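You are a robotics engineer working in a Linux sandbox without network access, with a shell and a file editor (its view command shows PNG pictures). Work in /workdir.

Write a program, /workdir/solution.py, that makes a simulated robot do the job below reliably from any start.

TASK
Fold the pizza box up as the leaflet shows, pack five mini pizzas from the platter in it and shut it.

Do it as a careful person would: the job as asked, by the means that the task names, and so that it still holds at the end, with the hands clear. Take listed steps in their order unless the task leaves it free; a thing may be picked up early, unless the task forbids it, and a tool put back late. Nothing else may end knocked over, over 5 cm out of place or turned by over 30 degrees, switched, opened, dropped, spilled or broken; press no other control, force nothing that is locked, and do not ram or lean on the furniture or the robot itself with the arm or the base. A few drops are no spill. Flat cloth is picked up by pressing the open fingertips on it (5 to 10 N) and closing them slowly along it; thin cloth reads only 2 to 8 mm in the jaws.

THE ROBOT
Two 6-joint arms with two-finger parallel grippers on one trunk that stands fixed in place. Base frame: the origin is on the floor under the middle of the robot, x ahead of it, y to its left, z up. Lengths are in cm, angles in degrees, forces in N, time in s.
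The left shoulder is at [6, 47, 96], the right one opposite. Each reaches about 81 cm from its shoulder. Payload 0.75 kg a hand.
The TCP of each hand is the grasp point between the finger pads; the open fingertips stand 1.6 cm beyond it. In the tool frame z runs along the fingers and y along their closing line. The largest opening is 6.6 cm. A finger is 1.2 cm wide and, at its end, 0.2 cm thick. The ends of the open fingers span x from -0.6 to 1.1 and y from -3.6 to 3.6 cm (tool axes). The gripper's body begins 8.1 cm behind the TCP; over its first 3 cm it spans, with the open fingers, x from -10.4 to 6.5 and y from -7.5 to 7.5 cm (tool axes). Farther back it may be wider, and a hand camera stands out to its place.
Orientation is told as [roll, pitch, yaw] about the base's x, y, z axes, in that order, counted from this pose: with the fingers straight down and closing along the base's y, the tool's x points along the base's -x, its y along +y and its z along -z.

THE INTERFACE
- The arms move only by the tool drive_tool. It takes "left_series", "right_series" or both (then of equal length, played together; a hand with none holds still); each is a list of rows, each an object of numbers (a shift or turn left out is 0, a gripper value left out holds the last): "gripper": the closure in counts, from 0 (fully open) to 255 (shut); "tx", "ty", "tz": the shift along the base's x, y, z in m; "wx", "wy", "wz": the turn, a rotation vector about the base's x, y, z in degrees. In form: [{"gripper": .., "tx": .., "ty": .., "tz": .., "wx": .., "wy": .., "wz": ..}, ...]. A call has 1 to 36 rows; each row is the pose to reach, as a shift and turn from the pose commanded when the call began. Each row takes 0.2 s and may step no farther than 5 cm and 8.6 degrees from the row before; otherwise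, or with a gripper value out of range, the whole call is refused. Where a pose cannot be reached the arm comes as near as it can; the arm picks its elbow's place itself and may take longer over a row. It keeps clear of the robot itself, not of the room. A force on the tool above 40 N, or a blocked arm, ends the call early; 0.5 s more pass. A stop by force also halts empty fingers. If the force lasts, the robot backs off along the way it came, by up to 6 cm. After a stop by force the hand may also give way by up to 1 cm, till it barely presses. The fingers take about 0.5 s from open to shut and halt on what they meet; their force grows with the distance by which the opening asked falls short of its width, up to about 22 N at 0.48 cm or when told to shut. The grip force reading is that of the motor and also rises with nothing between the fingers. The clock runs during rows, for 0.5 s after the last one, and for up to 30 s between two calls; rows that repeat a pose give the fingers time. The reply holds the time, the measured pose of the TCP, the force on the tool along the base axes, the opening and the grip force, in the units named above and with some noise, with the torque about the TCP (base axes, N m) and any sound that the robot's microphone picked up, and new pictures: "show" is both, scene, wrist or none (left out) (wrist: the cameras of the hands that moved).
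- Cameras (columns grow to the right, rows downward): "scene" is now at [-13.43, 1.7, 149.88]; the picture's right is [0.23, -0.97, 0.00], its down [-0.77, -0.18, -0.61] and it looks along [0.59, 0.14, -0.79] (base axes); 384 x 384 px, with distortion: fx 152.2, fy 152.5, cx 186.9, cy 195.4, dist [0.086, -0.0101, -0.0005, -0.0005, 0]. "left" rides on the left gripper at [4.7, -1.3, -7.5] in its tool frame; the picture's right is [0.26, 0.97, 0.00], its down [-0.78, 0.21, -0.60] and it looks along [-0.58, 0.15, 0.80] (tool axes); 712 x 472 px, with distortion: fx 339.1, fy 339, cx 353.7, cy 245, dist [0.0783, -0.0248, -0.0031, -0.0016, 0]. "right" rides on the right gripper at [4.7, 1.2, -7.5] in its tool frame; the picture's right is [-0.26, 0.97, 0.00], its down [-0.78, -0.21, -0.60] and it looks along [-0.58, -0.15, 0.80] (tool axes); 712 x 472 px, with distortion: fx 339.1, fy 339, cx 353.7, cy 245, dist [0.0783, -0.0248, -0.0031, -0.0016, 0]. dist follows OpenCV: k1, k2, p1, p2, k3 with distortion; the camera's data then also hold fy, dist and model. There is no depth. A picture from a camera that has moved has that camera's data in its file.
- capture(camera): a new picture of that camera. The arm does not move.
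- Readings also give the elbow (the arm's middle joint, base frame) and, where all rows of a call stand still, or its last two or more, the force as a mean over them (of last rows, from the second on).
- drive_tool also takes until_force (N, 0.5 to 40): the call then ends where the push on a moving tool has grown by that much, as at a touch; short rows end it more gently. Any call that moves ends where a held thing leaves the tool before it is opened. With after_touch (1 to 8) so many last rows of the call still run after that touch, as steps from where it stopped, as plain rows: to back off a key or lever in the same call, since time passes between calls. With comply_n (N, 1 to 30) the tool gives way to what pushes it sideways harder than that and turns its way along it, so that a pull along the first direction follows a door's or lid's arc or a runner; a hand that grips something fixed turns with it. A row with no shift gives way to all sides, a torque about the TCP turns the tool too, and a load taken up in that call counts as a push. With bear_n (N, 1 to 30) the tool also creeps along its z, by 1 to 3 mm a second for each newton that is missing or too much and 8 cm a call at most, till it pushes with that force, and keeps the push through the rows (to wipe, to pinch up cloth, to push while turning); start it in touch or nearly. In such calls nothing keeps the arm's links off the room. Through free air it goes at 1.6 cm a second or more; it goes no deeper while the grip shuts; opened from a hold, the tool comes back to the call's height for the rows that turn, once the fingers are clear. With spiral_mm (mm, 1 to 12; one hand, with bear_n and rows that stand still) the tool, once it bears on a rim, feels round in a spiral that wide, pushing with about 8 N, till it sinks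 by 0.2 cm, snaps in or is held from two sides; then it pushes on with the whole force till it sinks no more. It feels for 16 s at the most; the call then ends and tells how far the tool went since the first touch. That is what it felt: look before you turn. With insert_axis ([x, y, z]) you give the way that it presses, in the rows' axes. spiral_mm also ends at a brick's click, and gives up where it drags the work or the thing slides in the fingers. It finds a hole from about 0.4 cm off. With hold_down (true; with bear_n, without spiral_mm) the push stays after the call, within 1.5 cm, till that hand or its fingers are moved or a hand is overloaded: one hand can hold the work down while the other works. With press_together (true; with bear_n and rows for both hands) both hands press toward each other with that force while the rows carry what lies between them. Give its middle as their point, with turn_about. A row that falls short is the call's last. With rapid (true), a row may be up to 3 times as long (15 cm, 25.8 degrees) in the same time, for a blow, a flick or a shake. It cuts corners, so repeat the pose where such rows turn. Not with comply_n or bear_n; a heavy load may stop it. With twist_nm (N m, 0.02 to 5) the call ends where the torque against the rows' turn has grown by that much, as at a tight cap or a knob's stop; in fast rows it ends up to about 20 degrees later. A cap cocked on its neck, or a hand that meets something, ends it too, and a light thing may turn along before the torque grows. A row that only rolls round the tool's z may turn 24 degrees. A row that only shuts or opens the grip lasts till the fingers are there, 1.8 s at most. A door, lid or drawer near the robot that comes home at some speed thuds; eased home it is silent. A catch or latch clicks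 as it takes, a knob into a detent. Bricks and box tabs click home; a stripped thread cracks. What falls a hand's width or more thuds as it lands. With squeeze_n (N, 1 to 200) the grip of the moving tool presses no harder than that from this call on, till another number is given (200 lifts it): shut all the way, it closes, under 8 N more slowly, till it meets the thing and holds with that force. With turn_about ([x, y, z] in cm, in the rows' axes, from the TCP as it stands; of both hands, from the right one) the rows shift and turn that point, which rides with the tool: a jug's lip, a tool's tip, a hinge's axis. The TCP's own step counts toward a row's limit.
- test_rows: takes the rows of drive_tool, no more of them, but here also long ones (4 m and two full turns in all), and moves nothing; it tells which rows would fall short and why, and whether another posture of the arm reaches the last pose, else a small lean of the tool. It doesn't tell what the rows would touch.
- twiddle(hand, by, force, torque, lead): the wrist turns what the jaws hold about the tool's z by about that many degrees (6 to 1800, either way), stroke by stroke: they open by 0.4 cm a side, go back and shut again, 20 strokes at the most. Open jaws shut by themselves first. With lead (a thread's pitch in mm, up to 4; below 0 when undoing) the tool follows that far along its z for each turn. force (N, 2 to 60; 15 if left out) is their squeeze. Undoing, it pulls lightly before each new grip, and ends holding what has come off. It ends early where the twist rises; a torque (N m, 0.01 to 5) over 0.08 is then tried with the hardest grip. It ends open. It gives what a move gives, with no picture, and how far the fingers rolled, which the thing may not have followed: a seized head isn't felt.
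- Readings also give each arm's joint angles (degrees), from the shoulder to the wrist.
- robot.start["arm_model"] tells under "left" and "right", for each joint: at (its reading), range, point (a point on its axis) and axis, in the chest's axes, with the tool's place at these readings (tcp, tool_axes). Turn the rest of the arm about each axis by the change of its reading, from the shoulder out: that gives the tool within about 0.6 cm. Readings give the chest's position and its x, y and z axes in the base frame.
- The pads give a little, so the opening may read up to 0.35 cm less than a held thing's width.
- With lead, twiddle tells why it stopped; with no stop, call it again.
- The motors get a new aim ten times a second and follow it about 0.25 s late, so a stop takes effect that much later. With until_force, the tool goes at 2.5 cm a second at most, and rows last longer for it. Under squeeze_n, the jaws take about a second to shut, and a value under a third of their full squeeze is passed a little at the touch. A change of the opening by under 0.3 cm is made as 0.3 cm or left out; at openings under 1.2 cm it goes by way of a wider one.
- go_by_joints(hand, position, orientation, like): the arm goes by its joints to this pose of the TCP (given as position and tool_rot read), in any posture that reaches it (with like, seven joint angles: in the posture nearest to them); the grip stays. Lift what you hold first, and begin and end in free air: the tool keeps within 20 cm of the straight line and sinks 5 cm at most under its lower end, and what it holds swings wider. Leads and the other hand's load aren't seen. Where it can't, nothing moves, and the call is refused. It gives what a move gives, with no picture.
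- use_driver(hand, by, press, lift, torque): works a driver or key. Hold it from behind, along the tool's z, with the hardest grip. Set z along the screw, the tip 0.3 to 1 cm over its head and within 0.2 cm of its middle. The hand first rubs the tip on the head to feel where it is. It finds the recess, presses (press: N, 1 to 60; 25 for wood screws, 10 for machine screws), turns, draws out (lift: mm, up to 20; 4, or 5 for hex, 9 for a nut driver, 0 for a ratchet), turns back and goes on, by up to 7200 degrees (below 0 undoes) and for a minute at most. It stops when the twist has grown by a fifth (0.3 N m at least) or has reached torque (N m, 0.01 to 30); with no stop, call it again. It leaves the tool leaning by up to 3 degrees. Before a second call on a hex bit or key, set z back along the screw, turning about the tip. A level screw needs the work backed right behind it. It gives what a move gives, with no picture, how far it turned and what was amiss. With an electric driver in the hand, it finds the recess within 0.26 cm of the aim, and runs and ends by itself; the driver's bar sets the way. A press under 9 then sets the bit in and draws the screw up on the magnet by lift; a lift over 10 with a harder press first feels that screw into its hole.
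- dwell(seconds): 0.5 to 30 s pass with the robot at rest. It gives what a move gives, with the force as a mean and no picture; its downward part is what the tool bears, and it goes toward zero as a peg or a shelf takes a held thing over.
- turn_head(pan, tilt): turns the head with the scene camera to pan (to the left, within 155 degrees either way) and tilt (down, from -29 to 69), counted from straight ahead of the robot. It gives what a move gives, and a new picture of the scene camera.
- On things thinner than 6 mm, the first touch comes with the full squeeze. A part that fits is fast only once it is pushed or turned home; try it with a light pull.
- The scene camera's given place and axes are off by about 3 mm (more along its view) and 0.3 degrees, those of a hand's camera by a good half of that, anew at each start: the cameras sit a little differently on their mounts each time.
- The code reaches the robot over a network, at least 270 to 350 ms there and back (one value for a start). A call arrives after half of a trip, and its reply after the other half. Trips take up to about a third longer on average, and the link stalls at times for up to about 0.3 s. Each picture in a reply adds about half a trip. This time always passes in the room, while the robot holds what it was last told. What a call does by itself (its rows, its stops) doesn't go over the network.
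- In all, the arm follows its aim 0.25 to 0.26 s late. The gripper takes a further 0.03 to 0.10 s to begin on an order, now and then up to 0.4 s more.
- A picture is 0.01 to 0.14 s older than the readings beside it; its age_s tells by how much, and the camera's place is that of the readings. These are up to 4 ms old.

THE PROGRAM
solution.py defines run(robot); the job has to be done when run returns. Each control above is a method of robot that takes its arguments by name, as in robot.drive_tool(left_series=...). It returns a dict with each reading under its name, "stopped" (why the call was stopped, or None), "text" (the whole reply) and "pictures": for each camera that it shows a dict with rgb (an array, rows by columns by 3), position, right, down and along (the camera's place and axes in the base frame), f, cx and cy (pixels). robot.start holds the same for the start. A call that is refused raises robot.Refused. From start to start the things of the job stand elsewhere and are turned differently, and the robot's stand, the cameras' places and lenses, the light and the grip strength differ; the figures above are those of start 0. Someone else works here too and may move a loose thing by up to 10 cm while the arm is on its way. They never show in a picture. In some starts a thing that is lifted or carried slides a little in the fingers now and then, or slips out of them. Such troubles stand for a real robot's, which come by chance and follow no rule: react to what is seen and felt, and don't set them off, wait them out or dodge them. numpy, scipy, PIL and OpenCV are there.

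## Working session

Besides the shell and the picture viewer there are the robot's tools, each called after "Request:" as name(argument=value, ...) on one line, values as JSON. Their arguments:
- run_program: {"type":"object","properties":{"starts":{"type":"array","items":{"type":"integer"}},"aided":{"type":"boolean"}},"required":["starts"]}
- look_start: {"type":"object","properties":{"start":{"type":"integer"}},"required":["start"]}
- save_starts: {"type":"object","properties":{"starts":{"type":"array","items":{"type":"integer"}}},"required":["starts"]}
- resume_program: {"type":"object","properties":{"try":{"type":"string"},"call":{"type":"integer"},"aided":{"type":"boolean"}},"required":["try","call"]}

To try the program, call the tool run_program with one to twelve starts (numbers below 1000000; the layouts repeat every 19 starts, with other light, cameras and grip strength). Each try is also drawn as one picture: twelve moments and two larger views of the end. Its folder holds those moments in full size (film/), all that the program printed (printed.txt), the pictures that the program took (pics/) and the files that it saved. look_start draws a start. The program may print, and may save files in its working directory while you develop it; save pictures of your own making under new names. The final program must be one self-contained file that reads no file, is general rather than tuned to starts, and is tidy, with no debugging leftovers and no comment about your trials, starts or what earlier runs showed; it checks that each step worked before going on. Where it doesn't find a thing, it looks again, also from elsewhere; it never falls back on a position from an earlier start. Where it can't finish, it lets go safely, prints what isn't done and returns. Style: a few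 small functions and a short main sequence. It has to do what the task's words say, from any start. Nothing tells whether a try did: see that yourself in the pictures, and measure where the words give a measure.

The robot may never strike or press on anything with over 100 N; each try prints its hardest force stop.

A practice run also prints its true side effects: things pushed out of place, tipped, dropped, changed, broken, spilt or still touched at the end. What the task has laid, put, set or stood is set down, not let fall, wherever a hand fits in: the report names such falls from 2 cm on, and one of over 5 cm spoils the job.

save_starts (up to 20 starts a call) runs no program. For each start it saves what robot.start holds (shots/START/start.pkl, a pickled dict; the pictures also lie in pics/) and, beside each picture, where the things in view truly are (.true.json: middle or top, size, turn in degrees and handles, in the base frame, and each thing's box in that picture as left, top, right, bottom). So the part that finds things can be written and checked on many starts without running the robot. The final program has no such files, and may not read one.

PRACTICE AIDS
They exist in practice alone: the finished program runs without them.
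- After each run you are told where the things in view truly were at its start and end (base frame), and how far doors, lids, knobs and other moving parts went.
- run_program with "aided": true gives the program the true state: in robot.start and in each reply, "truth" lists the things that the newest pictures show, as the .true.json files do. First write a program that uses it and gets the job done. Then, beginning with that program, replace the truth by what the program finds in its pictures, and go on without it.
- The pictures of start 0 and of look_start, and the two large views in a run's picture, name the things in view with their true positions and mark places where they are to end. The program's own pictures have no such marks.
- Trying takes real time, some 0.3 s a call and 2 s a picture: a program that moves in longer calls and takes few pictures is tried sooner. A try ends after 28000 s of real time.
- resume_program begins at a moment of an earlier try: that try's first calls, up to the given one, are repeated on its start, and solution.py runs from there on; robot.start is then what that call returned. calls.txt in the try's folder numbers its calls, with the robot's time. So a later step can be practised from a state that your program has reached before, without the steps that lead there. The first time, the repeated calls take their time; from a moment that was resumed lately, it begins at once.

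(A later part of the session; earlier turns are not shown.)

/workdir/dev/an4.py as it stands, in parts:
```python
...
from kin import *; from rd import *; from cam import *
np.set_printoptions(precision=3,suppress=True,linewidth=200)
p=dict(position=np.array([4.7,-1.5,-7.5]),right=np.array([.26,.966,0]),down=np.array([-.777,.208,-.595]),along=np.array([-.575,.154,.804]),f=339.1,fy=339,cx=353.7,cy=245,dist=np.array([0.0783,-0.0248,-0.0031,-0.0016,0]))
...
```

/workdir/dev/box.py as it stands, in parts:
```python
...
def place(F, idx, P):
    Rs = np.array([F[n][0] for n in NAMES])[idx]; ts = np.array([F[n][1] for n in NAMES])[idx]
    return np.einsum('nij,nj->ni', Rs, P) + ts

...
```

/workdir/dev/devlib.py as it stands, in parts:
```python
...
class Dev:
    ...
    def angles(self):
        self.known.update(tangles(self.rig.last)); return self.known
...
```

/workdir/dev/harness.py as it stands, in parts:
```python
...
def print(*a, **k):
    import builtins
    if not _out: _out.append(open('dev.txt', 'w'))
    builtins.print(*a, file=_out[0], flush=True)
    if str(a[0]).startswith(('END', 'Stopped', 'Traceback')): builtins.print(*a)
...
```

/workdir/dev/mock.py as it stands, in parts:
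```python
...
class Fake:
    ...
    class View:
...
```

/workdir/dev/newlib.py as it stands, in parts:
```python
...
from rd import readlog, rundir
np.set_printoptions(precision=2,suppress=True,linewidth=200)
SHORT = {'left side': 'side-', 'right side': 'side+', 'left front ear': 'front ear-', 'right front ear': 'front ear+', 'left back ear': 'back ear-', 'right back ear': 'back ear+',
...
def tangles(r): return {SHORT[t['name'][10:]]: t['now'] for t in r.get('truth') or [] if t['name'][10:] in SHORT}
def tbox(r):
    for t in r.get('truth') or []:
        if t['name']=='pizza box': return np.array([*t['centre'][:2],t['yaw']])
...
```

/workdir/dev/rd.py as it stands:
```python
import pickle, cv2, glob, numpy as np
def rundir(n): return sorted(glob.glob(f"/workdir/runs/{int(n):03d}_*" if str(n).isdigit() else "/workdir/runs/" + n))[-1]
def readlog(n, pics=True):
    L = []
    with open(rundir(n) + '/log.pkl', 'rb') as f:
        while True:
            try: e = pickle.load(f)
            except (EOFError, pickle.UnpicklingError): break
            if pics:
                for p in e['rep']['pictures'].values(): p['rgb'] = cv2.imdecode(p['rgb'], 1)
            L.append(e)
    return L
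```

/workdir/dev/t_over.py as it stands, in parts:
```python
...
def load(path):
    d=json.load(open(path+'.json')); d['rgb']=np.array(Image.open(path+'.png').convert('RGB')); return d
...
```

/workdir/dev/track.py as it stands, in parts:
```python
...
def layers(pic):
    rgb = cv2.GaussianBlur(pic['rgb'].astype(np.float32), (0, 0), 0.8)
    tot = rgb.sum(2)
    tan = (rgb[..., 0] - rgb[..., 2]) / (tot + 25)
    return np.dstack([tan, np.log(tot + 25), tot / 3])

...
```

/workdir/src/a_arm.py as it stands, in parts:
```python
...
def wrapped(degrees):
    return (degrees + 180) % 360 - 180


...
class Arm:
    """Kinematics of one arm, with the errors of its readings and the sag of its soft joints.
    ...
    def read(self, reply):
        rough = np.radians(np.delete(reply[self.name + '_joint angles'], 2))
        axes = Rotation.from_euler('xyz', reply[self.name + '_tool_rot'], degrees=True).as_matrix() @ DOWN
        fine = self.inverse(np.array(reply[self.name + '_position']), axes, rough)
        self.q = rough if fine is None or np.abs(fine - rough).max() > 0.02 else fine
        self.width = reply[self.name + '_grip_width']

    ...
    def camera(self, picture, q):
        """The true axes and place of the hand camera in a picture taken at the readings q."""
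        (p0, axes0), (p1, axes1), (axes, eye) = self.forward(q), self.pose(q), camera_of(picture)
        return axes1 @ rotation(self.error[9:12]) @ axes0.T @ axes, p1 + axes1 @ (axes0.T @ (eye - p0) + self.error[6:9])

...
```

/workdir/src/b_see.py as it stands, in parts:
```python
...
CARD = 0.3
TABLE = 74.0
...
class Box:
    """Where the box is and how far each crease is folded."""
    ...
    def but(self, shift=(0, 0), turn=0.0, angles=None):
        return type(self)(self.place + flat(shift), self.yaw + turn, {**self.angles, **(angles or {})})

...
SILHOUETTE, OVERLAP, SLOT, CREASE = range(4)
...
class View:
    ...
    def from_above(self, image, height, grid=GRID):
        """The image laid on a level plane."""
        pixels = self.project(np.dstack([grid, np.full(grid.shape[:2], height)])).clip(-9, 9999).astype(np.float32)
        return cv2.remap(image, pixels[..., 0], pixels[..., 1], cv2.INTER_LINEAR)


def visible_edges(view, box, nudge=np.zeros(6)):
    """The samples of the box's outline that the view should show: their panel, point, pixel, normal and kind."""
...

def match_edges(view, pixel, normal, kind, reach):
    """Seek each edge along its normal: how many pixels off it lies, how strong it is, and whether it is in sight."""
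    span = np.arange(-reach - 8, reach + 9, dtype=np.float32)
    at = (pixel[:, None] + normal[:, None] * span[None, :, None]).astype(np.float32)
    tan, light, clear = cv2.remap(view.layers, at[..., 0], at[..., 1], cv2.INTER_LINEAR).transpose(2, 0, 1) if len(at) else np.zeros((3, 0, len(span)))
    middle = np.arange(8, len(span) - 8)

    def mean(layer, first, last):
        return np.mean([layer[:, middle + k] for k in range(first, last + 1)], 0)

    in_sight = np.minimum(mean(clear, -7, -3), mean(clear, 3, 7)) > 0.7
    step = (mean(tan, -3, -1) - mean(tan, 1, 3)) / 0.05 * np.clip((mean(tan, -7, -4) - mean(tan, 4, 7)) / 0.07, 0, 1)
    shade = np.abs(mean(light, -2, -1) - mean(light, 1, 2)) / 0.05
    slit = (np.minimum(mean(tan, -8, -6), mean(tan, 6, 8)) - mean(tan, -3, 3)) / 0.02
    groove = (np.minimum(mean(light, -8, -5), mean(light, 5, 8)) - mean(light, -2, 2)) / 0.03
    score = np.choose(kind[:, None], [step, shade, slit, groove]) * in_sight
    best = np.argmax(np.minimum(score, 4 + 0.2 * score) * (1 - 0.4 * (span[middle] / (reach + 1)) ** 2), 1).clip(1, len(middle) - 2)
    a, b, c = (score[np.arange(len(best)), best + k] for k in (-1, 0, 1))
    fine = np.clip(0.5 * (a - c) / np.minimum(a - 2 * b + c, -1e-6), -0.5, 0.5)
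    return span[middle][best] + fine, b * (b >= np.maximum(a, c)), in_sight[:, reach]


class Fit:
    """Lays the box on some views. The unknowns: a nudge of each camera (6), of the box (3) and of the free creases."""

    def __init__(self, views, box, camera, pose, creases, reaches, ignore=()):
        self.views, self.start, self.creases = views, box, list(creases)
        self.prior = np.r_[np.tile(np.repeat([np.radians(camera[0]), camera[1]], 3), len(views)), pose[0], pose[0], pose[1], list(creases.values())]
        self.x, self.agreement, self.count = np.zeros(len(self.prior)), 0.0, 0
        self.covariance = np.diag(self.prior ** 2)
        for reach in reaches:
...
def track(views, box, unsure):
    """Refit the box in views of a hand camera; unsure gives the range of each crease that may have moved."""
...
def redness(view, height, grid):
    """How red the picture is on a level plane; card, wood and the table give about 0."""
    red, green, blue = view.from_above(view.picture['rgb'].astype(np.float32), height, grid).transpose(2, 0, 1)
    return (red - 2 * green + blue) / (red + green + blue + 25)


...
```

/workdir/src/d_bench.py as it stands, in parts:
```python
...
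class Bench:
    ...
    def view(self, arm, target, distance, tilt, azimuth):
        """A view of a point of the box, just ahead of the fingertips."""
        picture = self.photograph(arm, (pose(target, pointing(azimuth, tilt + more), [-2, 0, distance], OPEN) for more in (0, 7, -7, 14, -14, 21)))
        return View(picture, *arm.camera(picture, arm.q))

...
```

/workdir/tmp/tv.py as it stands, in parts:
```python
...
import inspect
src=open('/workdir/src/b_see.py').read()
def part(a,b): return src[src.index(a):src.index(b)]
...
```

```bash
cd /workdir; for s in 0 38 76; do echo == $s; cut -c1-170 runs/073_start$s/dev.txt | head -70; done
```

```text
== 0
== lay_out at #0
#5 0s search (34.5 33.0 30) err 0.80 -0.10 -1.0  | 
    misfit l0.3 l0.8 l0.3 l0.3 l0.4 []
    misfit l0.3 l0.4 l0.3 l0.2 l0.4 []
    misfit l0.3 l0.4 l0.3 l0.2 l0.4 l0.0 [-0.03]
#20 0s calibrated z 74.01 (34.1 32.5 30) err 0.33 -0.56 -1.2  | 
    left [-0.01  0.04 -0.27  2.34 -0.68  1.19] [ 0.06 -0.03 -0.05] [-0.01 -0.02 -0.01  0.01  0.07] [1.   1.09 1.03 1.02]
#21 platter [49.  -3.5] 45.0 []
#26 platter [ 63.  -16.5] 48.0 []
#32 91s slide (38.8 22.4 28) err 0.16 -0.83 -1.6 [107 0.80] | 
#37 109s swing (32.0 20.1 11) err 0.06 -0.71 -1.4 [101 0.46] | 
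#47 132s slide (37.6 13.6 11) err -0.04 -0.74 -0.9 [78 0.14][175 0.25][254 0.30] | 
#57 154s slide (39.9 10.5 11) err -0.08 -0.79 -0.9 [90 0.24][192 0.29][289 0.37] | 
    misfit l0.4 l0.3 l0.5 l0.3 l0.6 l0.4 r0.4 r0.4 r0.9 r2.4 r1.1 r0.8 []
    misfit l0.4 l0.2 l0.4 l0.5 l0.6 l0.5 r0.2 r0.3 r0.4 r0.4 r0.6 r0.4 []
    misfit l0.4 l0.2 l0.4 l0.5 l0.6 l0.5 r0.2 r0.3 r0.4 r0.4 r0.6 r0.4 l0.1 r0.2 [0.06, 0.08]
#92 154s calibrated z 73.87 (40.4 11.5 12) err 0.43 0.16 0.2  | 
    left [-0.94 -0.13  0.43  2.06 -1.11  1.57] [ 0.04 -0.01 -0.14] [ 0.01 -0.03 -0.01 -0.   -0.12] [1.03 1.04 1.07 0.99]
    right [-1.93 -0.42  0.48  5.02 -0.02  1.96] [ 0.1   0.11 -0.28] [-0.08 -0.14  0.    0.    0.01] [1.06 0.81 0.92 0.76]
#97 270s swing (38.6 11.5 8) err 0.39 0.30 0.1 [117 0.60] | 
#108 296s slide (39.5 10.3 8) err -0.08 0.60 0.1 [87 0.17][186 0.22][281 0.29] | 
Trying again to slide the box into place: the box is not where it was
#112 296s search (40.5 10.0 8) err 0.90 0.30 0.1  | 
#118 316s recover (40.5 10.0 8) err 0.90 0.30 0.1 [91 0.17][194 0.20][296 0.28] | 
Trying again to slide the box into place: the box is not where it was
#122 316s search (40.5 10.0 8) err 0.90 0.30 0.1  | 
#128 336s recover (40.5 10.0 8) err 0.90 0.30 0.1 [93 0.17][192 0.20][290 0.27] | 
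Trying again to slide the box into place: the box is not where it was
#133 336s search (40.5 10.0 8) err 0.90 0.30 0.1  | 
#139 358s recover (40.5 10.0 8) err 0.90 0.30 0.1 [92 0.16][196 0.19][295 0.27] | 
Trying again to slide the box into place: the box is not where it was
#143 358s search (40.5 10.0 8) err 0.90 0.30 0.1  | 
#149 378s recover (40.5 10.0 8) err 0.90 0.30 0.1 [91 0.16][194 0.20][289 0.27] | 
Trying again to slide the box into place: the box is not where it was
#153 378s search (40.5 10.0 8) err 0.90 0.30 0.1  | 
#159 398s recover (40.5 10.0 8) err 0.90 0.30 0.1 [94 0.17][195 0.20][299 0.27] | 
Trying again to slide the box into place: the box is not where it was
#164 398s search (40.5 10.0 8) err 0.90 0.30 0.1  | 
#170 420s recover (40.5 10.0 8) err 0.90 0.30 0.1 [91 0.16][193 0.19][286 0.26] | 
Trying again to slide the box into place: the box is not where it was
#174 420s search (40.5 10.0 8) err 0.90 0.30 0.1  | 
#180 440s recover (40.5 10.0 8) err 0.90 0.30 0.1 [93 0.16][197 0.20][294 0.27] | 
Trying again to slide the box into place: the box is not where it was
#184 440s search (40.5 10.0 8) err 0.90 0.30 0.1  | 
#190 460s recover (40.5 10.0 8) err 0.90 0.30 0.1 [91 0.17][195 0.20][291 0.26] | 
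Trying again to slide the box into place: the box is not where it was
#195 460s search (40.5 10.0 8) err 0.90 0.30 0.1  | 
#201 482s recover (40.5 10.0 8) err 0.90 0.30 0.1 [93 0.17][192 0.20][296 0.28] | 
Trying again to slide the box into place: the box is not where it was
#205 482s search (40.5 10.0 8) err 0.90 0.30 0.1  | 
#211 502s recover (40.5 10.0 8) err 0.90 0.30 0.1 [91 0.17][196 0.20][298 0.28] | 
Trying again to slide the box into place: the box is not where it was
#215 502s search (40.5 10.0 8) err 0.90 0.30 0.1  | 
#221 522s recover (40.5 10.0 8) err 0.90 0.30 0.1 [93 0.17][200 0.20][296 0.28] | 
Trying again to slide the box into place: the box is not where it was
#226 522s search (40.5 10.0 8) err 0.90 0.30 0.1  | 
#232 544s recover (40.5 10.0 8) err 0.90 0.30 0.1 [92 0.17][197 0.20][291 0.27] | 
Trying again to slide the box into place: the box is not where it was
#236 544s search (40.5 10.0 8) err 0.90 0.30 0.1  | 
#242 564s recover (40.5 10.0 8) err 0.90 0.30 0.1 [95 0.17][193 0.20][297 0.29] | 
Trying again to slide the box into place: the box is not where it was
#246 564s search (40.5 10.0 8) err 0.90 0.30 0.1  | 
#252 584s recover (40.5 10.0 8) err 0.90 0.30 0.1 [89 0.16][192 0.19][289 0.28] | 
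Trying again to slide the box into place: the box is not where it was
Stopped: could not slide the box into place. Not done: lay out, raise sides, tuck ears, raise front, roll front, raise lid, pack, shut, tidy up.
END [39.6  9.7  8. ] back 0 lid -0 be- 0 wing- 0 be+ 0 wing+ 0 side- 0 flap 0 side+ 0
== 38
== lay_out at #0
#5 0s search (33.5 33.0 30) err -0.20 -0.10 -1.0  | 
    misfit l0.2 l0.4 l0.3 l0.3 l0.2 []
    misfit l0.3 l0.4 l0.2 l0.3 l0.2 []
    misfit l0.3 l0.4 l0.2 l0.3 l0.2 l0.1 [-0.13]
#20 0s calibrated z 74.00 (33.9 32.6 30) err 0.07 -0.52 -1.1  | 
    left [-0.01  0.04 -0.16  2.43 -0.53  1.11] [0.03 0.23 0.06] [-0.15 -0.04 -0.02  0.02  0.01] [0.93 1.12 1.06 1.08]
#21 platter [48.  -3.5] 45.0 []
#26 platter [ 62.  -16.5] 48.0 []
#32 92s slide (39.2 21.6 28) err -0.05 -0.69 -1.4 [106 0.36] | 
#41 117s swing (32.0 19.2 9) err -0.26 -0.64 -1.1 [98 0.28][204 0.28][324 0.35] | 
#51 142s slide (39.6 10.3 9) err 1.52 -2.98 -3.1 [85 0.19][188 0.25][269 0.29] | 
Trying again to slide the box into place: the box is not where it was
#55 142s search (38.0 13.0 12) err -0.10 -0.30 -0.1  | 
#59 159s recover (37.8 12.6 10) err -0.32 -0.68 -1.7 [98 0.29][209 0.30] | 
#68 179s slide (40.5 9.8 11) err -0.31 -0.75 -1.3 [90 0.30][189 0.30] | 
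    misfit l0.4 l0.2 l0.5 l0.6 l0.5 l0.5 r0.4 r0.3 r0.9 r0.9 r0.5 []
    misfit l0.4 l0.3 l0.4 l0.3 l0.4 l0.5 r0.4 r0.5 r0.4 r0.5 r0.4 r0.2 []
    misfit l0.4 l0.3 l0.5 l0.3 l0.4 l0.5 r0.3 r0.4 r0.3 r0.6 r0.5 r0.2 l0.1 r0.4 [-0.12, -0.3]
#103 179s calibrated z 73.88 (41.0 10.6 12) err 0.21 0.11 -0.3  | 
    left [-0.85 -0.2   0.59  2.07 -1.12  1.48] [ 0.07  0.29 -0.  ] [-0.06 -0.12 -0.03 -0.01 -0.12] [1.04 1.03 1.07 1.04]
    right [-2.   -0.49  0.64  5.07 -0.05  1.92] [ 0.07 -0.17  0.26] [-0.14 -0.17  0.03  0.02 -0.01] [0.95 1.06 0.96 0.92]
#108 296s swing (39.3 10.6 8) err 0.15 0.23 -0.2 [119 0.53] | 
== raise_sides at #109
#119 332s look_at_flap (38.6 11.2 7) err 0.12 0.11 -0.5 [111 0.38] | top -2/0 inner 7/5
#130 366s look_at_flap (39.5 11.5 8) err 0.24 0.15 -0.3 [143 0.33] | side- -2/0
#142 399s look_at_flap (40.1 11.6 8) err 0.31 0.05 -0.2 [139 0.26][264 0.35] | side- -2/0
#152 430s look_at_flap (41.4 11.9 9) err 0.27 0.08 -0.2 [144 0.32] | side- 9/14
#161 456s look_at_flap (41.5 11.8 9) err 0.31 0.13 -0.2 [135 0.35] | side- 26/29
#170 483s look_at_flap (41.8 11.8 9) err 0.33 0.08 0.3 [145 0.34] | side- 38/38
#181 517s look_at_flap (42.3 11.7 10) err 0.19 0.08 0.1 [116 0.22][273 0.37] | side- 72/71
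#191 551s look_at_flap (42.2 11.5 10) err 0.21 0.13 0.2 [166 0.55] | side+ 9/10
#200 580s look_at_flap (42.0 11.5 10) err 0.24 0.09 0.1 [156 0.51] | side+ 25/25
#209 610s look_at_flap (41.9 11.6 10) err 0.28 0.07 0.2 [142 0.54] | side+ 38/37
#218 642s look_at_flap (41.4 11.5 10) err 0.28 0.06 0.5 [111 0.46] | side+ 74/70
== tuck_ears at #218
#228 670s tuck_ear (41.4 11.4 10) err 0.26 0.03 0.1 [153 0.64] | be+ 94/94
#236 691s tuck_ear (41.4 11.4 10) err 0.27 0.11 0.2 [166 0.68] | be- 91/91
#249 730s tuck_ear (41.3 11.6 10) err 0.10 0.28 -0.1 [235 0.78] | fe- 74/74
Trying again to tuck the front ear+: out of the right hand's reach
#254 730s search (41.0 11.5 10) err -0.20 0.20 -0.1  | fe- 74/?
#258 756s recover (41.4 11.4 10) err 0.21 0.08 0.0 [197 0.57] | fe+ -1/?
#263 768s tuck_ear (41.4 11.5 10) err 0.21 0.20 -0.1 [181 0.82] | fe+ -1/-1
#270 788s slide (39.2 9.7 8) err 0.26 0.05 -0.7 [79 0.32] | 
#281 821s tuck_ear (39.1 9.9 8) err 0.25 0.27 0.2 [177 0.83] | fe+ 77/76
== raise_front at #281
#289 847s raise_front (39.2 9.9 8) err 0.16 0.30 0.3 [248 0.85] | front 48/50 top 3/1
== roll_front at #289
#302 882s slide (40.5 4.3 8) err 0.24 0.41 0.3 [45 0.06][100 0.07][148 0.11] | 
Trying again to slide the box into place: the box is not where it was
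#306 882s search (40.5 3.5 8) err 0.20 -0.40 0.3  | 
#312 902s recover (40.5 3.5 8) err 0.20 -0.40 0.3 [54 0.10][127 0.10][171 0.12] | 
Trying again to slide the box into place: the box is not where it was
#316 902s search (40.5 4.0 8) err 0.20 0.10 0.3  | 
#322 923s recover (40.5 4.0 8) err 0.20 0.10 0.3 [54 0.10][130 0.08][175 0.14] | 
Trying again to slide the box into place: the box is not where it was
#327 923s search (40.5 3.5 8) err 0.20 -0.40 0.3  | 
#333 944s recover (40.5 3.5 8) err 0.20 -0.40 0.3 [51 0.07][125 0.10][176 0.13] | 
Trying again to slide the box into place: the box is not where it was
#337 944s search (40.5 4.0 8) err 0.20 0.10 0.3  | 
#343 964s recover (40.5 4.0 8) err 0.20 0.10 0.3 [54 0.12][130 0.11][177 0.13] | 
Trying again to slide the box into place: the box is not where it was
#347 964s search (40.5 3.5 8) err 0.20 -0.40 0.3  | 
#353 985s recover (40.5 3.5 8) err 0.20 -0.40 0.3 [54 0.10][128 0.10][174 0.13] | 
Trying again to slide the box into place: the box is not where it was
#358 985s search (40.5 4.0 8) err 0.20 0.10 0.3  | 
#364 1007s recover (40.5 4.0 8) err 0.20 0.10 0.3 [50 0.07][128 0.10][178 0.13] | 
Trying again to slide the box into place: the box is not where it was
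#368 1007s search (40.5 3.5 8) err 0.20 -0.40 0.3  | 
#374 1027s recover (40.5 3.5 8) err 0.20 -0.40 0.3 [53 0.10][129 0.10][176 0.13] | 
== 76
== lay_out at #0
#5 0s search (34.0 33.0 30) err 0.30 -0.10 -1.0  | 
    misfit l0.2 l0.5 l0.2 l0.4 l0.4 []
    misfit l0.2 l0.1 l0.2 l0.4 l0.3 []
    misfit l0.2 l0.1 l0.2 l0.4 l0.3 l0.0 [-0.06]
#20 0s calibrated z 74.00 (34.1 32.6 30) err 0.26 -0.51 -1.4  | 
    left [-0.01  0.05 -0.22  2.43 -0.67  0.98] [ 0.01  0.02 -0.  ] [-0.07 -0.07 -0.01  0.   -0.01] [1.03 1.01 1.09 1.04]
#21 platter [48.5 -3. ] 45.0 []
#26 platter [ 62.  -16.5] 45.0 []
#32 92s slide (38.8 22.1 27) err 0.13 -0.73 -1.7 [106 0.79] | 
#39 113s swing (31.8 19.7 9) err -0.12 -0.73 -1.1 [94 0.23][204 0.33] | 
#49 137s slide (37.4 13.2 9) err -0.21 -0.63 -1.6 [78 0.14][182 0.28][266 0.32] | 
#59 158s slide (40.1 9.9 9) err -0.17 -0.76 -1.5 [87 0.24][187 0.27][281 0.35] | 
    misfit l0.3 l0.3 l0.4 l0.5 l0.6 l0.4 r0.5 r0.4 r0.7 r0.8 r1.1 r0.7 []
    misfit l0.4 l0.2 l0.4 l0.6 l0.6 l0.6 r0.4 r0.4 r0.3 r0.4 r0.5 r0.4 []
    misfit l0.4 l0.2 l0.4 l0.6 l0.6 l0.6 r0.4 r0.4 r0.3 r0.4 r0.5 r0.4 l0.0 r0.1 [-0.04, -0.12]
#94 158s calibrated z 73.83 (40.7 10.7 11) err 0.26 -0.12 -0.2  | 
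    left [-0.73 -0.05  0.32  2.14 -1.18  1.61] [ 0.02  0.05 -0.01] [-0.03 -0.13 -0.01  0.   -0.11] [1.14 0.85 1.01 0.95]
    right [-2.02 -0.57  0.88  4.89 -0.11  2.02] [ 0.16  0.02 -0.08] [-0.12 -0.05  0.01  0.02  0.03] [1.05 0.84 0.96 0.88]
== raise_sides at #94
Trying again to lift the edge of the inner: out of the right hand's reach
#97 158s search (40.5 11.0 11) err 0.10 0.20 -0.2  | 
#101 275s recover (40.8 10.6 11) err 0.37 -0.21 -0.1 [194 0.44] | top -0/? inner 1/?
#106 290s look_at_flap (40.6 10.7 11) err 0.21 -0.12 -0.2 [104 0.35] | top 0/0 inner -1/0
Trying again to lift the edge of the inner: out of the right hand's reach
#110 290s search (40.5 11.0 11) err 0.10 0.20 -0.2  | top 0/? inner -1/?
#114 308s recover (40.8 10.6 11) err 0.38 -0.22 -0.1 [190 0.39] | top -0/? inner 1/?
#119 322s look_at_flap (40.6 10.7 11) err 0.21 -0.13 -0.2 [105 0.35] | top -1/0 inner 0/0
Trying again to lift the edge of the inner: out of the right hand's reach
#123 322s search (40.5 11.0 11) err 0.10 0.20 -0.2  | top -1/? inner 0/?
#127 340s recover (40.8 10.6 11) err 0.40 -0.20 -0.1 [200 0.46] | top -0/? inner 1/?
#132 355s look_at_flap (40.6 10.7 11) err 0.20 -0.14 -0.2 [105 0.36] | top -1/0 inner 0/0
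Trying again to lift the edge of the inner: out of the right hand's reach
#136 355s search (40.5 11.0 11) err 0.10 0.20 -0.2  | top -1/? inner 0/?
#140 373s recover (40.8 10.6 11) err 0.38 -0.23 -0.1 [201 0.46] | top -0/? inner 1/?
#145 388s look_at_flap (40.6 10.7 11) err 0.21 -0.12 -0.2 [107 0.36] | top -1/0 inner 0/0
Trying again to lift the edge of the inner: out of the right hand's reach
#149 388s search (40.5 11.0 11) err 0.10 0.20 -0.2  | top -1/? inner 0/?
#153 406s recover (40.8 10.6 11) err 0.36 -0.23 -0.1 [191 0.39] | top -0/? inner 1/?
#158 421s look_at_flap (40.6 10.7 11) err 0.21 -0.10 -0.2 [107 0.36] | top -1/0 inner 0/0
Trying again to lift the edge of the inner: out of the right hand's reach
#162 421s search (40.5 11.0 11) err 0.10 0.20 -0.2  | top -1/? inner 0/?
#166 439s recover (40.8 10.6 11) err 0.40 -0.22 -0.1 [199 0.44] | top -0/? inner 1/?
#171 454s look_at_flap (40.6 10.7 11) err 0.22 -0.11 -0.2 [103 0.34] | top 0/0 inner -1/0
Trying again to lift the edge of the inner: out of the right hand's reach
#175 454s search (40.5 11.0 11) err 0.10 0.20 -0.2  | top 0/? inner -1/?
#179 472s recover (40.8 10.6 11) err 0.38 -0.23 -0.1 [196 0.44] | top -0/? inner 1/?
#184 486s look_at_flap (40.6 10.7 11) err 0.21 -0.13 -0.2 [105 0.35] | top 1/0 inner -2/0
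Trying again to lift the edge of the inner: out of the right hand's reach
#188 486s search (40.5 11.0 11) err 0.10 0.20 -0.2  | top 1/? inner -2/?
#192 504s recover (40.8 10.6 11) err 0.39 -0.22 -0.1 [202 0.46] | top -0/? inner 1/?
#197 519s look_at_flap (40.6 10.7 11) err 0.22 -0.13 -0.2 [104 0.34] | top -1/0 inner 0/0
Trying again to lift the edge of the inner: out of the right hand's reach
#201 519s search (40.5 11.0 11) err 0.10 0.20 -0.2  | top -1/? inner 0/?
#205 538s recover (40.8 10.6 11) err 0.38 -0.22 -0.1 [197 0.40] | top -0/? inner 1/?
#210 552s look_at_flap (40.6 10.7 11) err 0.22 -0.11 -0.2 [102 0.36] | top -1/0 inner 0/0
Trying again to lift the edge of the inner: out of the right hand's reach
#214 552s search (40.5 11.0 11) err 0.10 0.20 -0.2  | top -1/? inner 0/?
#218 570s recover (40.8 10.6 11) err 0.38 -0.23 -0.1 [200 0.46] | top -0/? inner 1/?
#223 585s look_at_flap (40.6 10.7 11) err 0.18 -0.14 -0.2 [106 0.36] | top -1/0 inner 0/0
Trying again to lift the edge of the inner: out of the right hand's reach
#227 585s search (40.5 11.0 11) err 0.10 0.20 -0.2  | top -1/? inner 0/?
#231 603s recover (40.8 10.6 11) err 0.38 -0.23 -0.1 [200 0.45] | top -0/? inner 1/?
#236 618s look_at_flap (40.6 10.7 11) err 0.20 -0.12 -0.3 [107 0.35] | top -0/0 inner 0/0
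Trying again to lift the edge of the inner: out of the right hand's reach
Stopped: could not lift the edge of the inner. Not done: raise sides, tuck ears, raise front, roll front, raise lid, pack, shut, tidy up.
END [40.4 10.8 11. ] inner 0 top 0 fe- 0 front -0 fe+ 0 side- 0 wing- 0 lid 0
```

```bash
cd /workdir/dev; ls | head -80; cat > t_look.py <<'E'
from newlib import *
# t_look.py RUN call [call..]: redraw the fit of the look that ended at each call
def look_views(run,call):
    L=readlog(run); S=pickle.load(open(rundir(run)+'/st_%03d.pkl'%call,'rb'))
    first=max(i for i in range(call+1) if L[i]['note'].get('look'))
    S0=L[first]['note']['look']; views=[]
    for e in L[first:call+1]:
        for cam,p in e['rep']['pictures'].items():
            if cam=='scene': continue
            arm=Arm(cam,e['rep']); arm.error=S['arms'][cam=='right']['error']; p=dict(p); p['rgb']=p['rgb'][...,::-1].copy() if BGR else p['rgb']
            views.append(View(p,*arm.camera(p,arm.q)))
    return views,Box(*S0['boxes'][0]),S0['guesses'],L[call]['rep']
BGR=False
def marked(view,box,nudge):
    im=np.ascontiguousarray(view.picture['rgb'][...,::-1]).copy()
    panel,pt,pix,n,kind=visible_edges(view,box,nudge); off,st,ins=match_edges(view,pix,n,kind,4)
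    for p,k,o,s,i in zip(pix,kind,off,st,ins):
        if k==SILHOUETTE and i: cv2.circle(im,(int(p[0]),int(p[1])),2,(0,255,0) if s>1 and abs(o)<2.2 else (255,0,255),-1)
    return im
if __name__=='__main__':
    ims=[]
    for a in sys.argv[1:]:
        run,call=a.split(':'); views,box,guesses,rep=look_views(run,int(call))
        f=track(views,box,{}); print(a,f.count,f.agreement,f.box.place,f.box.yaw,tbox(rep),[round(v.grey,3) for v in views])
        ims+=[marked(v,f.box,n) for v,n in zip(views,f.nudges)][:2]
    if len(ims)%2: ims.append(ims[0]*0)
    cv2.imwrite('/tmp/m.png',np.vstack([np.hstack(ims[i:i+2]) for i in range(0,len(ims),2)]))
E
cat logrobot.py; python3 t_look.py 073_start0:108 073_start38:302
```

```text
an1.py
an2.py
an3.py
an4.py
an5.py
an6.py
an7.py
arm.py
body.py
box.py
build.sh
cam.py
d.sh
devlib.py
exp1.py
exp10.py
exp11.py
exp12.py
exp13.py
exp14.py
exp15.py
exp16.py
exp17.py
exp18.py
exp19.py
exp2.py
exp20.py
exp21.py
exp22.py
exp23.py
exp24.py
exp25.py
exp3.py
exp4.py
exp5.py
exp6.py
exp7.py
exp8.py
exp9.py
geo0.py
harness.py
kin.py
logrobot.py
mk.sh
mk_bench.py
mk_pz.py
mock.py
mont.py
newlib.py
prim.py
q.py
rd.py
rect0.py
seq.py
show.sh
sum.sh
t_bad.py
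t_cal.py
t_calls.py
t_cap.py
t_drag.py
t_free.py
t_jump.py
t_look.py
t_map.py
t_nick.py
t_nick2.py
t_over.py
t_p.py
t_pinch.py
t_piz.py
t_pz.py
t_scan.py
t_scene.py
t_tab.py
t_track.py
t_trial.py
top.py
top2.py
track.py
import pickle, cv2, threading, os, time, sys
class Log:
    def __init__(self, robot, limit=3000):
        self.r = robot; self.Refused = robot.Refused; self.start = robot.start; self.f = open('log.pkl', 'wb'); self.n = 0
        self.note = {}; self.t0 = time.time(); self.idle = time.time(); self.limit = limit
        threading.Thread(target=self.watch, daemon=True).start()
        self.put('start', {}, robot.start)
    def watch(self):
        ev = threading.Event()
        while True:
            ev.wait(5)
            if (self.idle and time.time() - self.idle > 240) or time.time() - self.t0 > self.limit + 200:
                print('WATCHDOG', flush=True); os._exit(3)
    def put(self, name, kw, rep):
        rep = dict(rep); rep.pop('text', None) if name == 'capture' else None
        rep['pictures'] = {c: {**p, 'rgb': cv2.imencode('.jpg', p['rgb'], [1, 97, 7, 0x111111])[1]} for c, p in (rep.get('pictures') or {}).items()}
        pickle.dump(dict(n=self.n, name=name, kw=kw, rep=rep, note=self.note, real=time.time() - self.t0), self.f); self.f.flush(); self.note = {}; self.n += 1
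    def __getattr__(self, name):
        def call(**kw):
            if time.time() - self.t0 > self.limit: raise SystemExit('real-time limit')
            self.idle = None
            try: rep = getattr(self.r, name)(**kw)
            finally: self.idle = time.time()
            self.put(name, kw, rep); return rep
        return call
073_start0:108 280 0.29309588358699723 [40.09  9.72 73.87] 8.017571311734997 [39.6  9.7  8. ] [np.float32(0.032), np.float32(0.033), np.float32(0.03)]
073_start38:302 143 0.10764854863207562 [40.68  3.91 73.88] 7.255570123019396 [40.3  3.9  8. ] [np.float32(0.067), np.float32(0.066), np.float32(0.065)]
```

View /tmp/m.png

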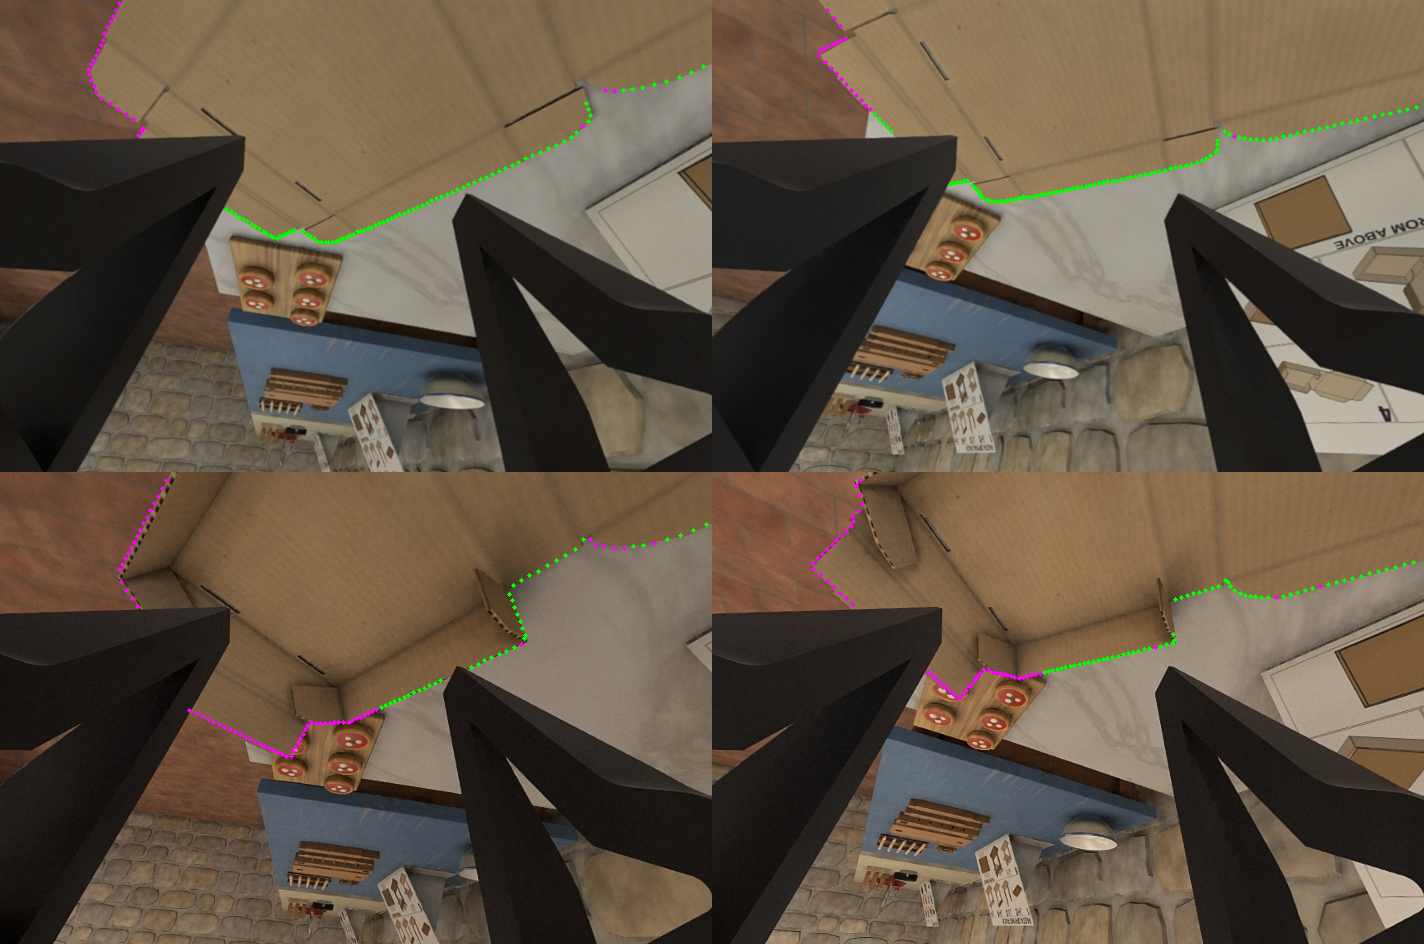

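```bash
cd /workdir/dev; cat > /tmp/col.py <<'E'
import sys; sys.path.insert(0,'/workdir/dev')
from t_look import *
for a in ('073_start0:108','073_start19:108','073_start38:302','073_start57:108','073_start76:49'):
    run,call=a.split(':'); sts=[int(s[-7:-4]) for s in sorted(glob.glob(rundir(run)+'/st_*.pkl'))]; call=min(sts,key=lambda c:abs(c-int(call)))
    views,box,guesses,rep=look_views(run,call); f=track(views,box,{}); v=views[-1]
    rgb=cv2.GaussianBlur(v.picture['rgb'].astype(np.float32),(0,0),2); tot=rgb.sum(2)+25; red=(rgb[...,0]-2*rgb[...,1]+rgb[...,2])/tot; tan=(rgb[...,0]-rgb[...,2])/tot
    panel,pt,pix,n,kind=visible_edges(v,f.box,f.nudges[-1]); off,st,ins=match_edges(v,pix,n,kind,4)
    def at(l,p): p=np.round(p).astype(int).clip(0,[711,471]); return l[p[:,1],p[:,0]]
    for name,m in (('found',(kind==0)&ins&(st>1)),('missed',(kind==0)&ins&(st<=1))):
        if m.any(): print(a,name,m.sum(),'inside tan',np.percentile(at(tan,pix[m]-6*n[m]),[10,50,90]),'red',np.percentile(at(red,pix[m]-6*n[m]),[10,50,90]),'outside tan',np.percentile(at(tan,pix[m]+6*n[m]),[10,50,90]),'red',np.percentile(at(red,pix[m]+6*n[m]),[10,50,90]))
E
sed -i 's/precision=2/precision=3/' newlib.py; python3 /tmp/col.py; sed -i 's/precision=3/precision=2/' newlib.py; grep -n "layers" ../src/*.py | cut -c1-170
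```

```text
073_start0:108 found 94 inside tan [0.15  0.154 0.157] red [-0.028 -0.027 -0.024] outside tan [0.027 0.03  0.038] red [-0.016 -0.013 -0.01 ]
073_start0:108 missed 27 inside tan [0.149 0.153 0.158] red [-0.029 -0.026 -0.023] outside tan [0.16  0.177 0.19 ] red [0.03  0.04  0.048]
073_start19:108 found 93 inside tan [0.156 0.16  0.163] red [-0.048 -0.045 -0.039] outside tan [0.037 0.039 0.048] red [-0.026 -0.024 -0.021]
073_start19:108 missed 29 inside tan [0.157 0.16  0.163] red [-0.046 -0.042 -0.038] outside tan [0.047 0.184 0.196] red [-0.025  0.033  0.041]
073_start38:302 found 43 inside tan [0.186 0.197 0.208] red [-0.008 -0.004 -0.001] outside tan [0.069 0.074 0.08 ] red [-0.006 -0.003  0.003]
073_start38:302 missed 68 inside tan [0.179 0.188 0.207] red [-0.006 -0.003  0.001] outside tan [0.191 0.212 0.226] red [0.002 0.047 0.065]
073_start57:108 found 90 inside tan [0.137 0.141 0.145] red [-0.015 -0.013 -0.009] outside tan [0.019 0.021 0.039] red [0.004 0.006 0.008]
073_start57:108 missed 35 inside tan [0.137 0.141 0.146] red [-0.016 -0.01  -0.007] outside tan [0.036 0.165 0.181] red [0.004 0.054 0.064]
073_start76:49 found 83 inside tan [0.192 0.196 0.199] red [-0.008 -0.003  0.001] outside tan [0.068 0.072 0.077] red [-0.     0.002  0.004]
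073_start76:49 missed 29 inside tan [0.191 0.197 0.201] red [-0.005 -0.002  0.   ] outside tan [0.094 0.221 0.225] red [0.004 0.061 0.064]
../src/b_see.py:147:    """A picture and the pose of its camera. Its layers are tan-ness, log brightness and 'not the robot'."""
../src/b_see.py:156:        self.layers = np.dstack([tan, np.log(total), ~robot]).astype(np.float32)
../src/b_see.py:196:    seen &= (pixel > 3).all(1) & (pixel < np.array(view.layers.shape[1::-1]) - 4).all(1)
../src/b_see.py:204:    tan, light, clear = cv2.remap(view.layers, at[..., 0], at[..., 1], cv2.INTER_LINEAR).transpose(2, 0, 1) if len(at) else np.zeros((3, 0, len(span))
../src/b_see.py:306:    tan, light, clear = view.from_above(view.layers, TABLE + CARD).transpose(2, 0, 1)
../src/e_job.py:180:        tan, _, clear = view.from_above(view.layers, bench.box.place[2] + PLATTER_HEIGHT, ring)[0].T
```

```bash
cd /workdir; cp src/b_see.py tmp/b_see_old.py; python3 - <<'E'
s=open('src/b_see.py').read()
s=s.replace('''Its layers are tan-ness, log brightness and 'not the robot'."""''','''Its layers are tan-ness, log brightness, 'not the robot' and redness."""''')
s=s.replace("self.layers = np.dstack([tan, np.log(total), ~robot]).astype(np.float32)","self.layers = np.dstack([tan, np.log(total), ~robot, rgb @ [1, -2, 1] / total]).astype(np.float32)")
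s=s.replace("    tan, light, clear = cv2.remap(view.layers, at[..., 0], at[..., 1], cv2.INTER_LINEAR).transpose(2, 0, 1) if len(at) else np.zeros((3, 0, len(span)))\n",
"    layers = cv2.remap(view.layers, at[..., 0], at[..., 1], cv2.INTER_LINEAR) if len(at) else np.zeros((0, len(span), 4))\n    tan, light, clear, red = layers.transpose(2, 0, 1)\n")
s=s.replace("""    shade = np.abs(""","""    redder = mean(red, 4, 7) - mean(red, -7, -4)
    floor = (mean(red, 1, 3) - mean(red, -3, -1)) / 0.028 * np.clip(redder / 0.04, 0, 1) * (redder < 0.11)
    shade = np.abs(""")
s=s.replace("[step, shade, slit, groove]","[np.maximum(step, floor), shade, slit, groove]")
s=s.replace("tan, light, clear = view.from_above(view.layers, TABLE + CARD)","tan, light, clear, _ = view.from_above(view.layers, TABLE + CARD)")
s=s.replace('''    """Seek each edge along its normal: how many pixels off it lies, how strong it is, and whether it is in sight."""''',
'''    """Seek each edge along its normal: how many pixels off it lies, how strong it is, and whether it is in sight.

    Beyond a silhouette the picture is less tan or, where the card juts out over a tiled floor, a little redder.
    """''')
open('src/b_see.py','w').write(s)
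s=open('src/e_job.py').read()
s=s.replace("tan, _, clear = view.from_above","tan, _, clear, _ = view.from_above")
open('src/e_job.py','w').write(s)
E
cd dev; cat > t_cmp.py <<'E'
from t_look import *
import t_look, newlib
G=newlib.__dict__
new_match=G['match_edges']
src=open('/workdir/src/b_see.py').read(); body=src[src.index('def match_edges'):src.index('class Fit')].replace('np.maximum(step, floor)','step').replace('def match_edges','def old_match')
exec(body,G)
_cache={}
_rl=readlog
t_look.readlog=lambda run,pics=True: _cache.get(run) or _cache.setdefault(run,_rl(run))
def relook(views,box,guesses):
    fits=[track(views,box.but(angles={n:a[0] for n,a in g.items()}),{n:a[1:] for n,a in g.items()}) for g in guesses]
    return max(fits,key=Fit.evidence)
every=int(sys.argv[1])
for run in sys.argv[2:]:
    _cache.clear(); L=t_look.readlog(run)
    starts=[i for i,e in enumerate(L) if e['note'].get('look')]
    sts=[int(s[-7:-4]) for s in sorted(glob.glob(rundir(run)+'/st_*.pkl'))]
    for i in starts[::every]:
        ends=[c for c in sts if c>=i]
        if not ends: continue
        views,box,guesses,rep=look_views(run,ends[0]); views=views[:2 if any(guesses) else 1]
        if not views: continue
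        T=tbox(rep); A=tangles(rep); out=[]
        for m in (G['old_match'],new_match):
            G['match_edges']=m; f=relook(views,box,guesses)
            e=np.r_[f.box.place[:2]-T[:2],wrapped(f.box.yaw-T[2])] if T is not None else np.zeros(3)
            da=[abs(f.box.angles[n]-A[n]) for g in guesses for n in g if n in A]
            out+=[f.count,f.agreement,*e,max(da,default=0)]
        print(run,ends[0],*['%.2f'%x for x in out],flush=True)
E
(timeout 560 python3 t_cmp.py 1 073_start38 073_start76 073_start0 > /tmp/cmp0.txt 2>&1 &); timeout 560 python3 t_cmp.py 2 069_start43 069_start46 069_start48 069_start49 069_start53 069_start55 069_start7 > /tmp/cmp1.txt 2>&1; sleep 3; head -60 /tmp/cmp0.txt | cut -c5-; wc -l /tmp/cmp*.txt
```

```text
start38 32 111.00 0.38 -0.05 -0.69 -1.43 0.00 111.00 0.38 -0.05 -0.69 -1.43 0.00
start38 41 100.00 0.29 -0.19 -0.64 -1.07 0.00 117.00 0.70 -0.16 -0.67 -0.97 0.00
start38 51 80.00 0.14 -0.22 -0.66 -1.68 0.00 99.00 0.22 -0.16 -0.69 -1.60 0.00
start38 59 99.00 0.26 -0.33 -0.70 -1.72 0.00 116.00 0.79 -0.28 -0.73 -1.61 0.00
start38 68 88.00 0.30 -0.30 -0.78 -1.23 0.00 106.00 0.78 -0.28 -0.78 -1.15 0.00
start38 108 121.00 0.66 0.15 0.24 -0.20 0.00 121.00 0.66 0.15 0.24 -0.20 0.00
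start38 119 109.00 0.38 0.12 0.11 -0.56 2.21 134.00 0.68 0.14 0.11 -0.52 2.31
start38 130 142.00 0.33 0.24 0.14 -0.32 2.17 193.00 0.72 0.25 0.15 -0.28 1.81
start38 142 143.00 0.34 0.28 0.10 -0.18 2.46 181.00 0.66 0.28 0.12 -0.15 1.77
start38 152 142.00 0.29 0.26 0.09 -0.18 4.33 180.00 0.52 0.27 0.09 -0.08 3.06
start38 161 136.00 0.34 0.30 0.14 -0.19 2.38 174.00 0.74 0.25 0.13 -0.17 1.23
start38 170 143.00 0.31 0.32 0.09 0.29 0.42 176.00 0.76 0.30 0.08 0.26 0.23
start38 181 118.00 0.24 0.35 0.11 0.11 1.42 148.00 0.66 0.30 0.12 0.11 1.05
start38 191 167.00 0.63 0.21 0.14 0.18 0.98 184.00 0.70 0.20 0.14 0.18 0.83
start38 200 155.00 0.59 0.23 0.12 0.14 0.47 170.00 0.52 0.24 0.10 0.12 0.29
start38 209 144.00 0.57 0.28 0.08 0.21 0.49 154.00 0.60 0.27 0.07 0.22 0.29
start38 218 111.00 0.49 0.30 0.06 0.53 3.29 121.00 0.51 0.29 0.06 0.51 3.24
start38 228 155.00 0.64 0.27 0.04 0.08 0.13 155.00 0.64 0.27 0.04 0.08 0.13
start38 236 166.00 0.68 0.27 0.11 0.16 0.03 175.00 0.73 0.27 0.11 0.13 0.15
start38 249 229.00 0.76 0.10 0.28 -0.07 0.21 229.00 0.76 0.10 0.28 -0.07 0.21
start38 258 196.00 0.58 0.22 0.07 0.04 0.00 220.00 0.75 0.21 0.07 0.04 0.00
start38 263 178.00 0.81 0.15 0.21 -0.14 0.15 178.00 0.81 0.16 0.21 -0.12 0.04
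start38 270 80.00 0.34 0.27 0.04 -0.73 0.00 96.00 0.54 0.27 0.04 -0.73 0.00
start38 281 179.00 0.91 0.24 0.27 0.26 0.76 179.00 0.91 0.24 0.27 0.26 0.76
start38 289 249.00 0.83 0.15 0.29 0.31 2.08 252.00 0.84 0.15 0.30 0.30 2.07
start38 302 42.00 0.06 0.36 0.06 -0.76 0.00 69.00 0.47 0.35 0.05 -0.70 0.00
start38 312 51.00 0.07 0.36 -0.03 -0.78 0.00 81.00 0.55 0.34 -0.01 -0.73 0.00
start38 322 56.00 0.12 0.36 -0.02 -0.80 0.00 83.00 0.54 0.35 -0.02 -0.70 0.00
start38 333 53.00 0.07 0.36 -0.03 -0.77 0.00 86.00 0.59 0.35 -0.02 -0.72 0.00
start38 343 54.00 0.12 0.36 -0.02 -0.81 0.00 81.00 0.49 0.35 -0.02 -0.78 0.00
start38 353 54.00 0.10 0.39 -0.04 -0.77 0.00 84.00 0.52 0.38 -0.04 -0.66 0.00
start38 364 53.00 0.07 0.36 -0.01 -0.81 0.00 84.00 0.55 0.35 0.00 -0.78 0.00
start38 374 55.00 0.10 0.38 -0.04 -0.80 0.00 82.00 0.55 0.37 -0.04 -0.71 0.00
start38 384 54.00 0.10 0.36 -0.01 -0.84 0.00 84.00 0.54 0.34 0.00 -0.77 0.00
start38 395 54.00 0.10 0.35 0.02 -0.84 0.00 81.00 0.52 0.34 0.02 -0.77 0.00
start38 405 52.00 0.10 0.39 -0.00 -0.82 0.00 85.00 0.48 0.37 0.01 -0.76 0.00
start38 415 54.00 0.07 0.37 -0.01 -0.80 0.00 86.00 0.56 0.36 -0.01 -0.71 0.00
start38 426 53.00 0.12 0.36 -0.00 -0.86 0.00 82.00 0.52 0.34 -0.00 -0.70 0.00
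start38 436 51.00 0.07 0.36 -0.01 -0.84 0.00 82.00 0.56 0.34 -0.00 -0.77 0.00
start38 446 56.00 0.10 0.38 -0.02 -0.83 0.00 88.00 0.58 0.37 -0.02 -0.76 0.00
start38 457 50.00 0.08 0.35 -0.03 -0.77 0.00 84.00 0.57 0.34 -0.03 -0.66 0.00
start76 32 103.00 0.74 0.13 -0.72 -1.73 0.00 103.00 0.74 0.13 -0.72 -1.73 0.00
start76 39 94.00 0.30 -0.09 -0.72 -1.14 0.00 110.00 0.55 -0.07 -0.73 -1.10 0.00
start76 49 79.00 0.14 -0.13 -0.67 -1.58 0.00 96.00 0.21 -0.09 -0.69 -1.52 0.00
start76 59 84.00 0.22 -0.13 -0.77 -1.42 0.00 110.00 0.57 -0.12 -0.79 -1.36 0.00
start76 101 197.00 0.43 0.37 -0.21 -0.12 0.00 227.00 0.60 0.39 -0.21 -0.08 0.00
start76 106 102.00 0.35 0.21 -0.13 -0.21 0.63 130.00 0.69 0.21 -0.14 -0.12 1.02
start76 114 195.00 0.42 0.39 -0.22 -0.13 0.00 238.00 0.74 0.40 -0.22 -0.08 0.00
start76 119 105.00 0.35 0.21 -0.12 -0.24 0.44 133.00 0.72 0.22 -0.14 -0.13 0.65
start76 127 192.00 0.43 0.41 -0.20 -0.12 0.00 236.00 0.76 0.42 -0.21 -0.08 0.00
start76 132 102.00 0.35 0.19 -0.14 -0.21 0.59 125.00 0.68 0.21 -0.15 -0.14 1.03
start76 140 197.00 0.45 0.38 -0.23 -0.13 0.00 237.00 0.84 0.40 -0.23 -0.09 0.00
start76 145 106.00 0.35 0.21 -0.12 -0.20 0.56 127.00 0.67 0.23 -0.12 -0.20 0.56
start76 153 191.00 0.38 0.36 -0.22 -0.14 0.00 232.00 0.67 0.37 -0.22 -0.09 0.00
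start76 158 107.00 0.36 0.22 -0.10 -0.23 1.74 130.00 0.69 0.22 -0.11 -0.18 0.73
start76 166 199.00 0.44 0.39 -0.22 -0.09 0.00 239.00 0.72 0.41 -0.23 -0.05 0.00
start76 171 103.00 0.35 0.22 -0.11 -0.21 0.93 130.00 0.71 0.21 -0.12 -0.14 1.05
start76 179 199.00 0.45 0.38 -0.23 -0.14 0.00 234.00 0.68 0.40 -0.23 -0.10 0.00
start76 184 102.00 0.34 0.21 -0.13 -0.19 0.64 125.00 0.70 0.23 -0.14 -0.16 0.67
start76 192 192.00 0.38 0.39 -0.22 -0.11 0.00 235.00 0.59 0.41 -0.22 -0.09 0.00
   87 /tmp/cmp0.txt
  163 /tmp/cmp1.txt
  250 total
```

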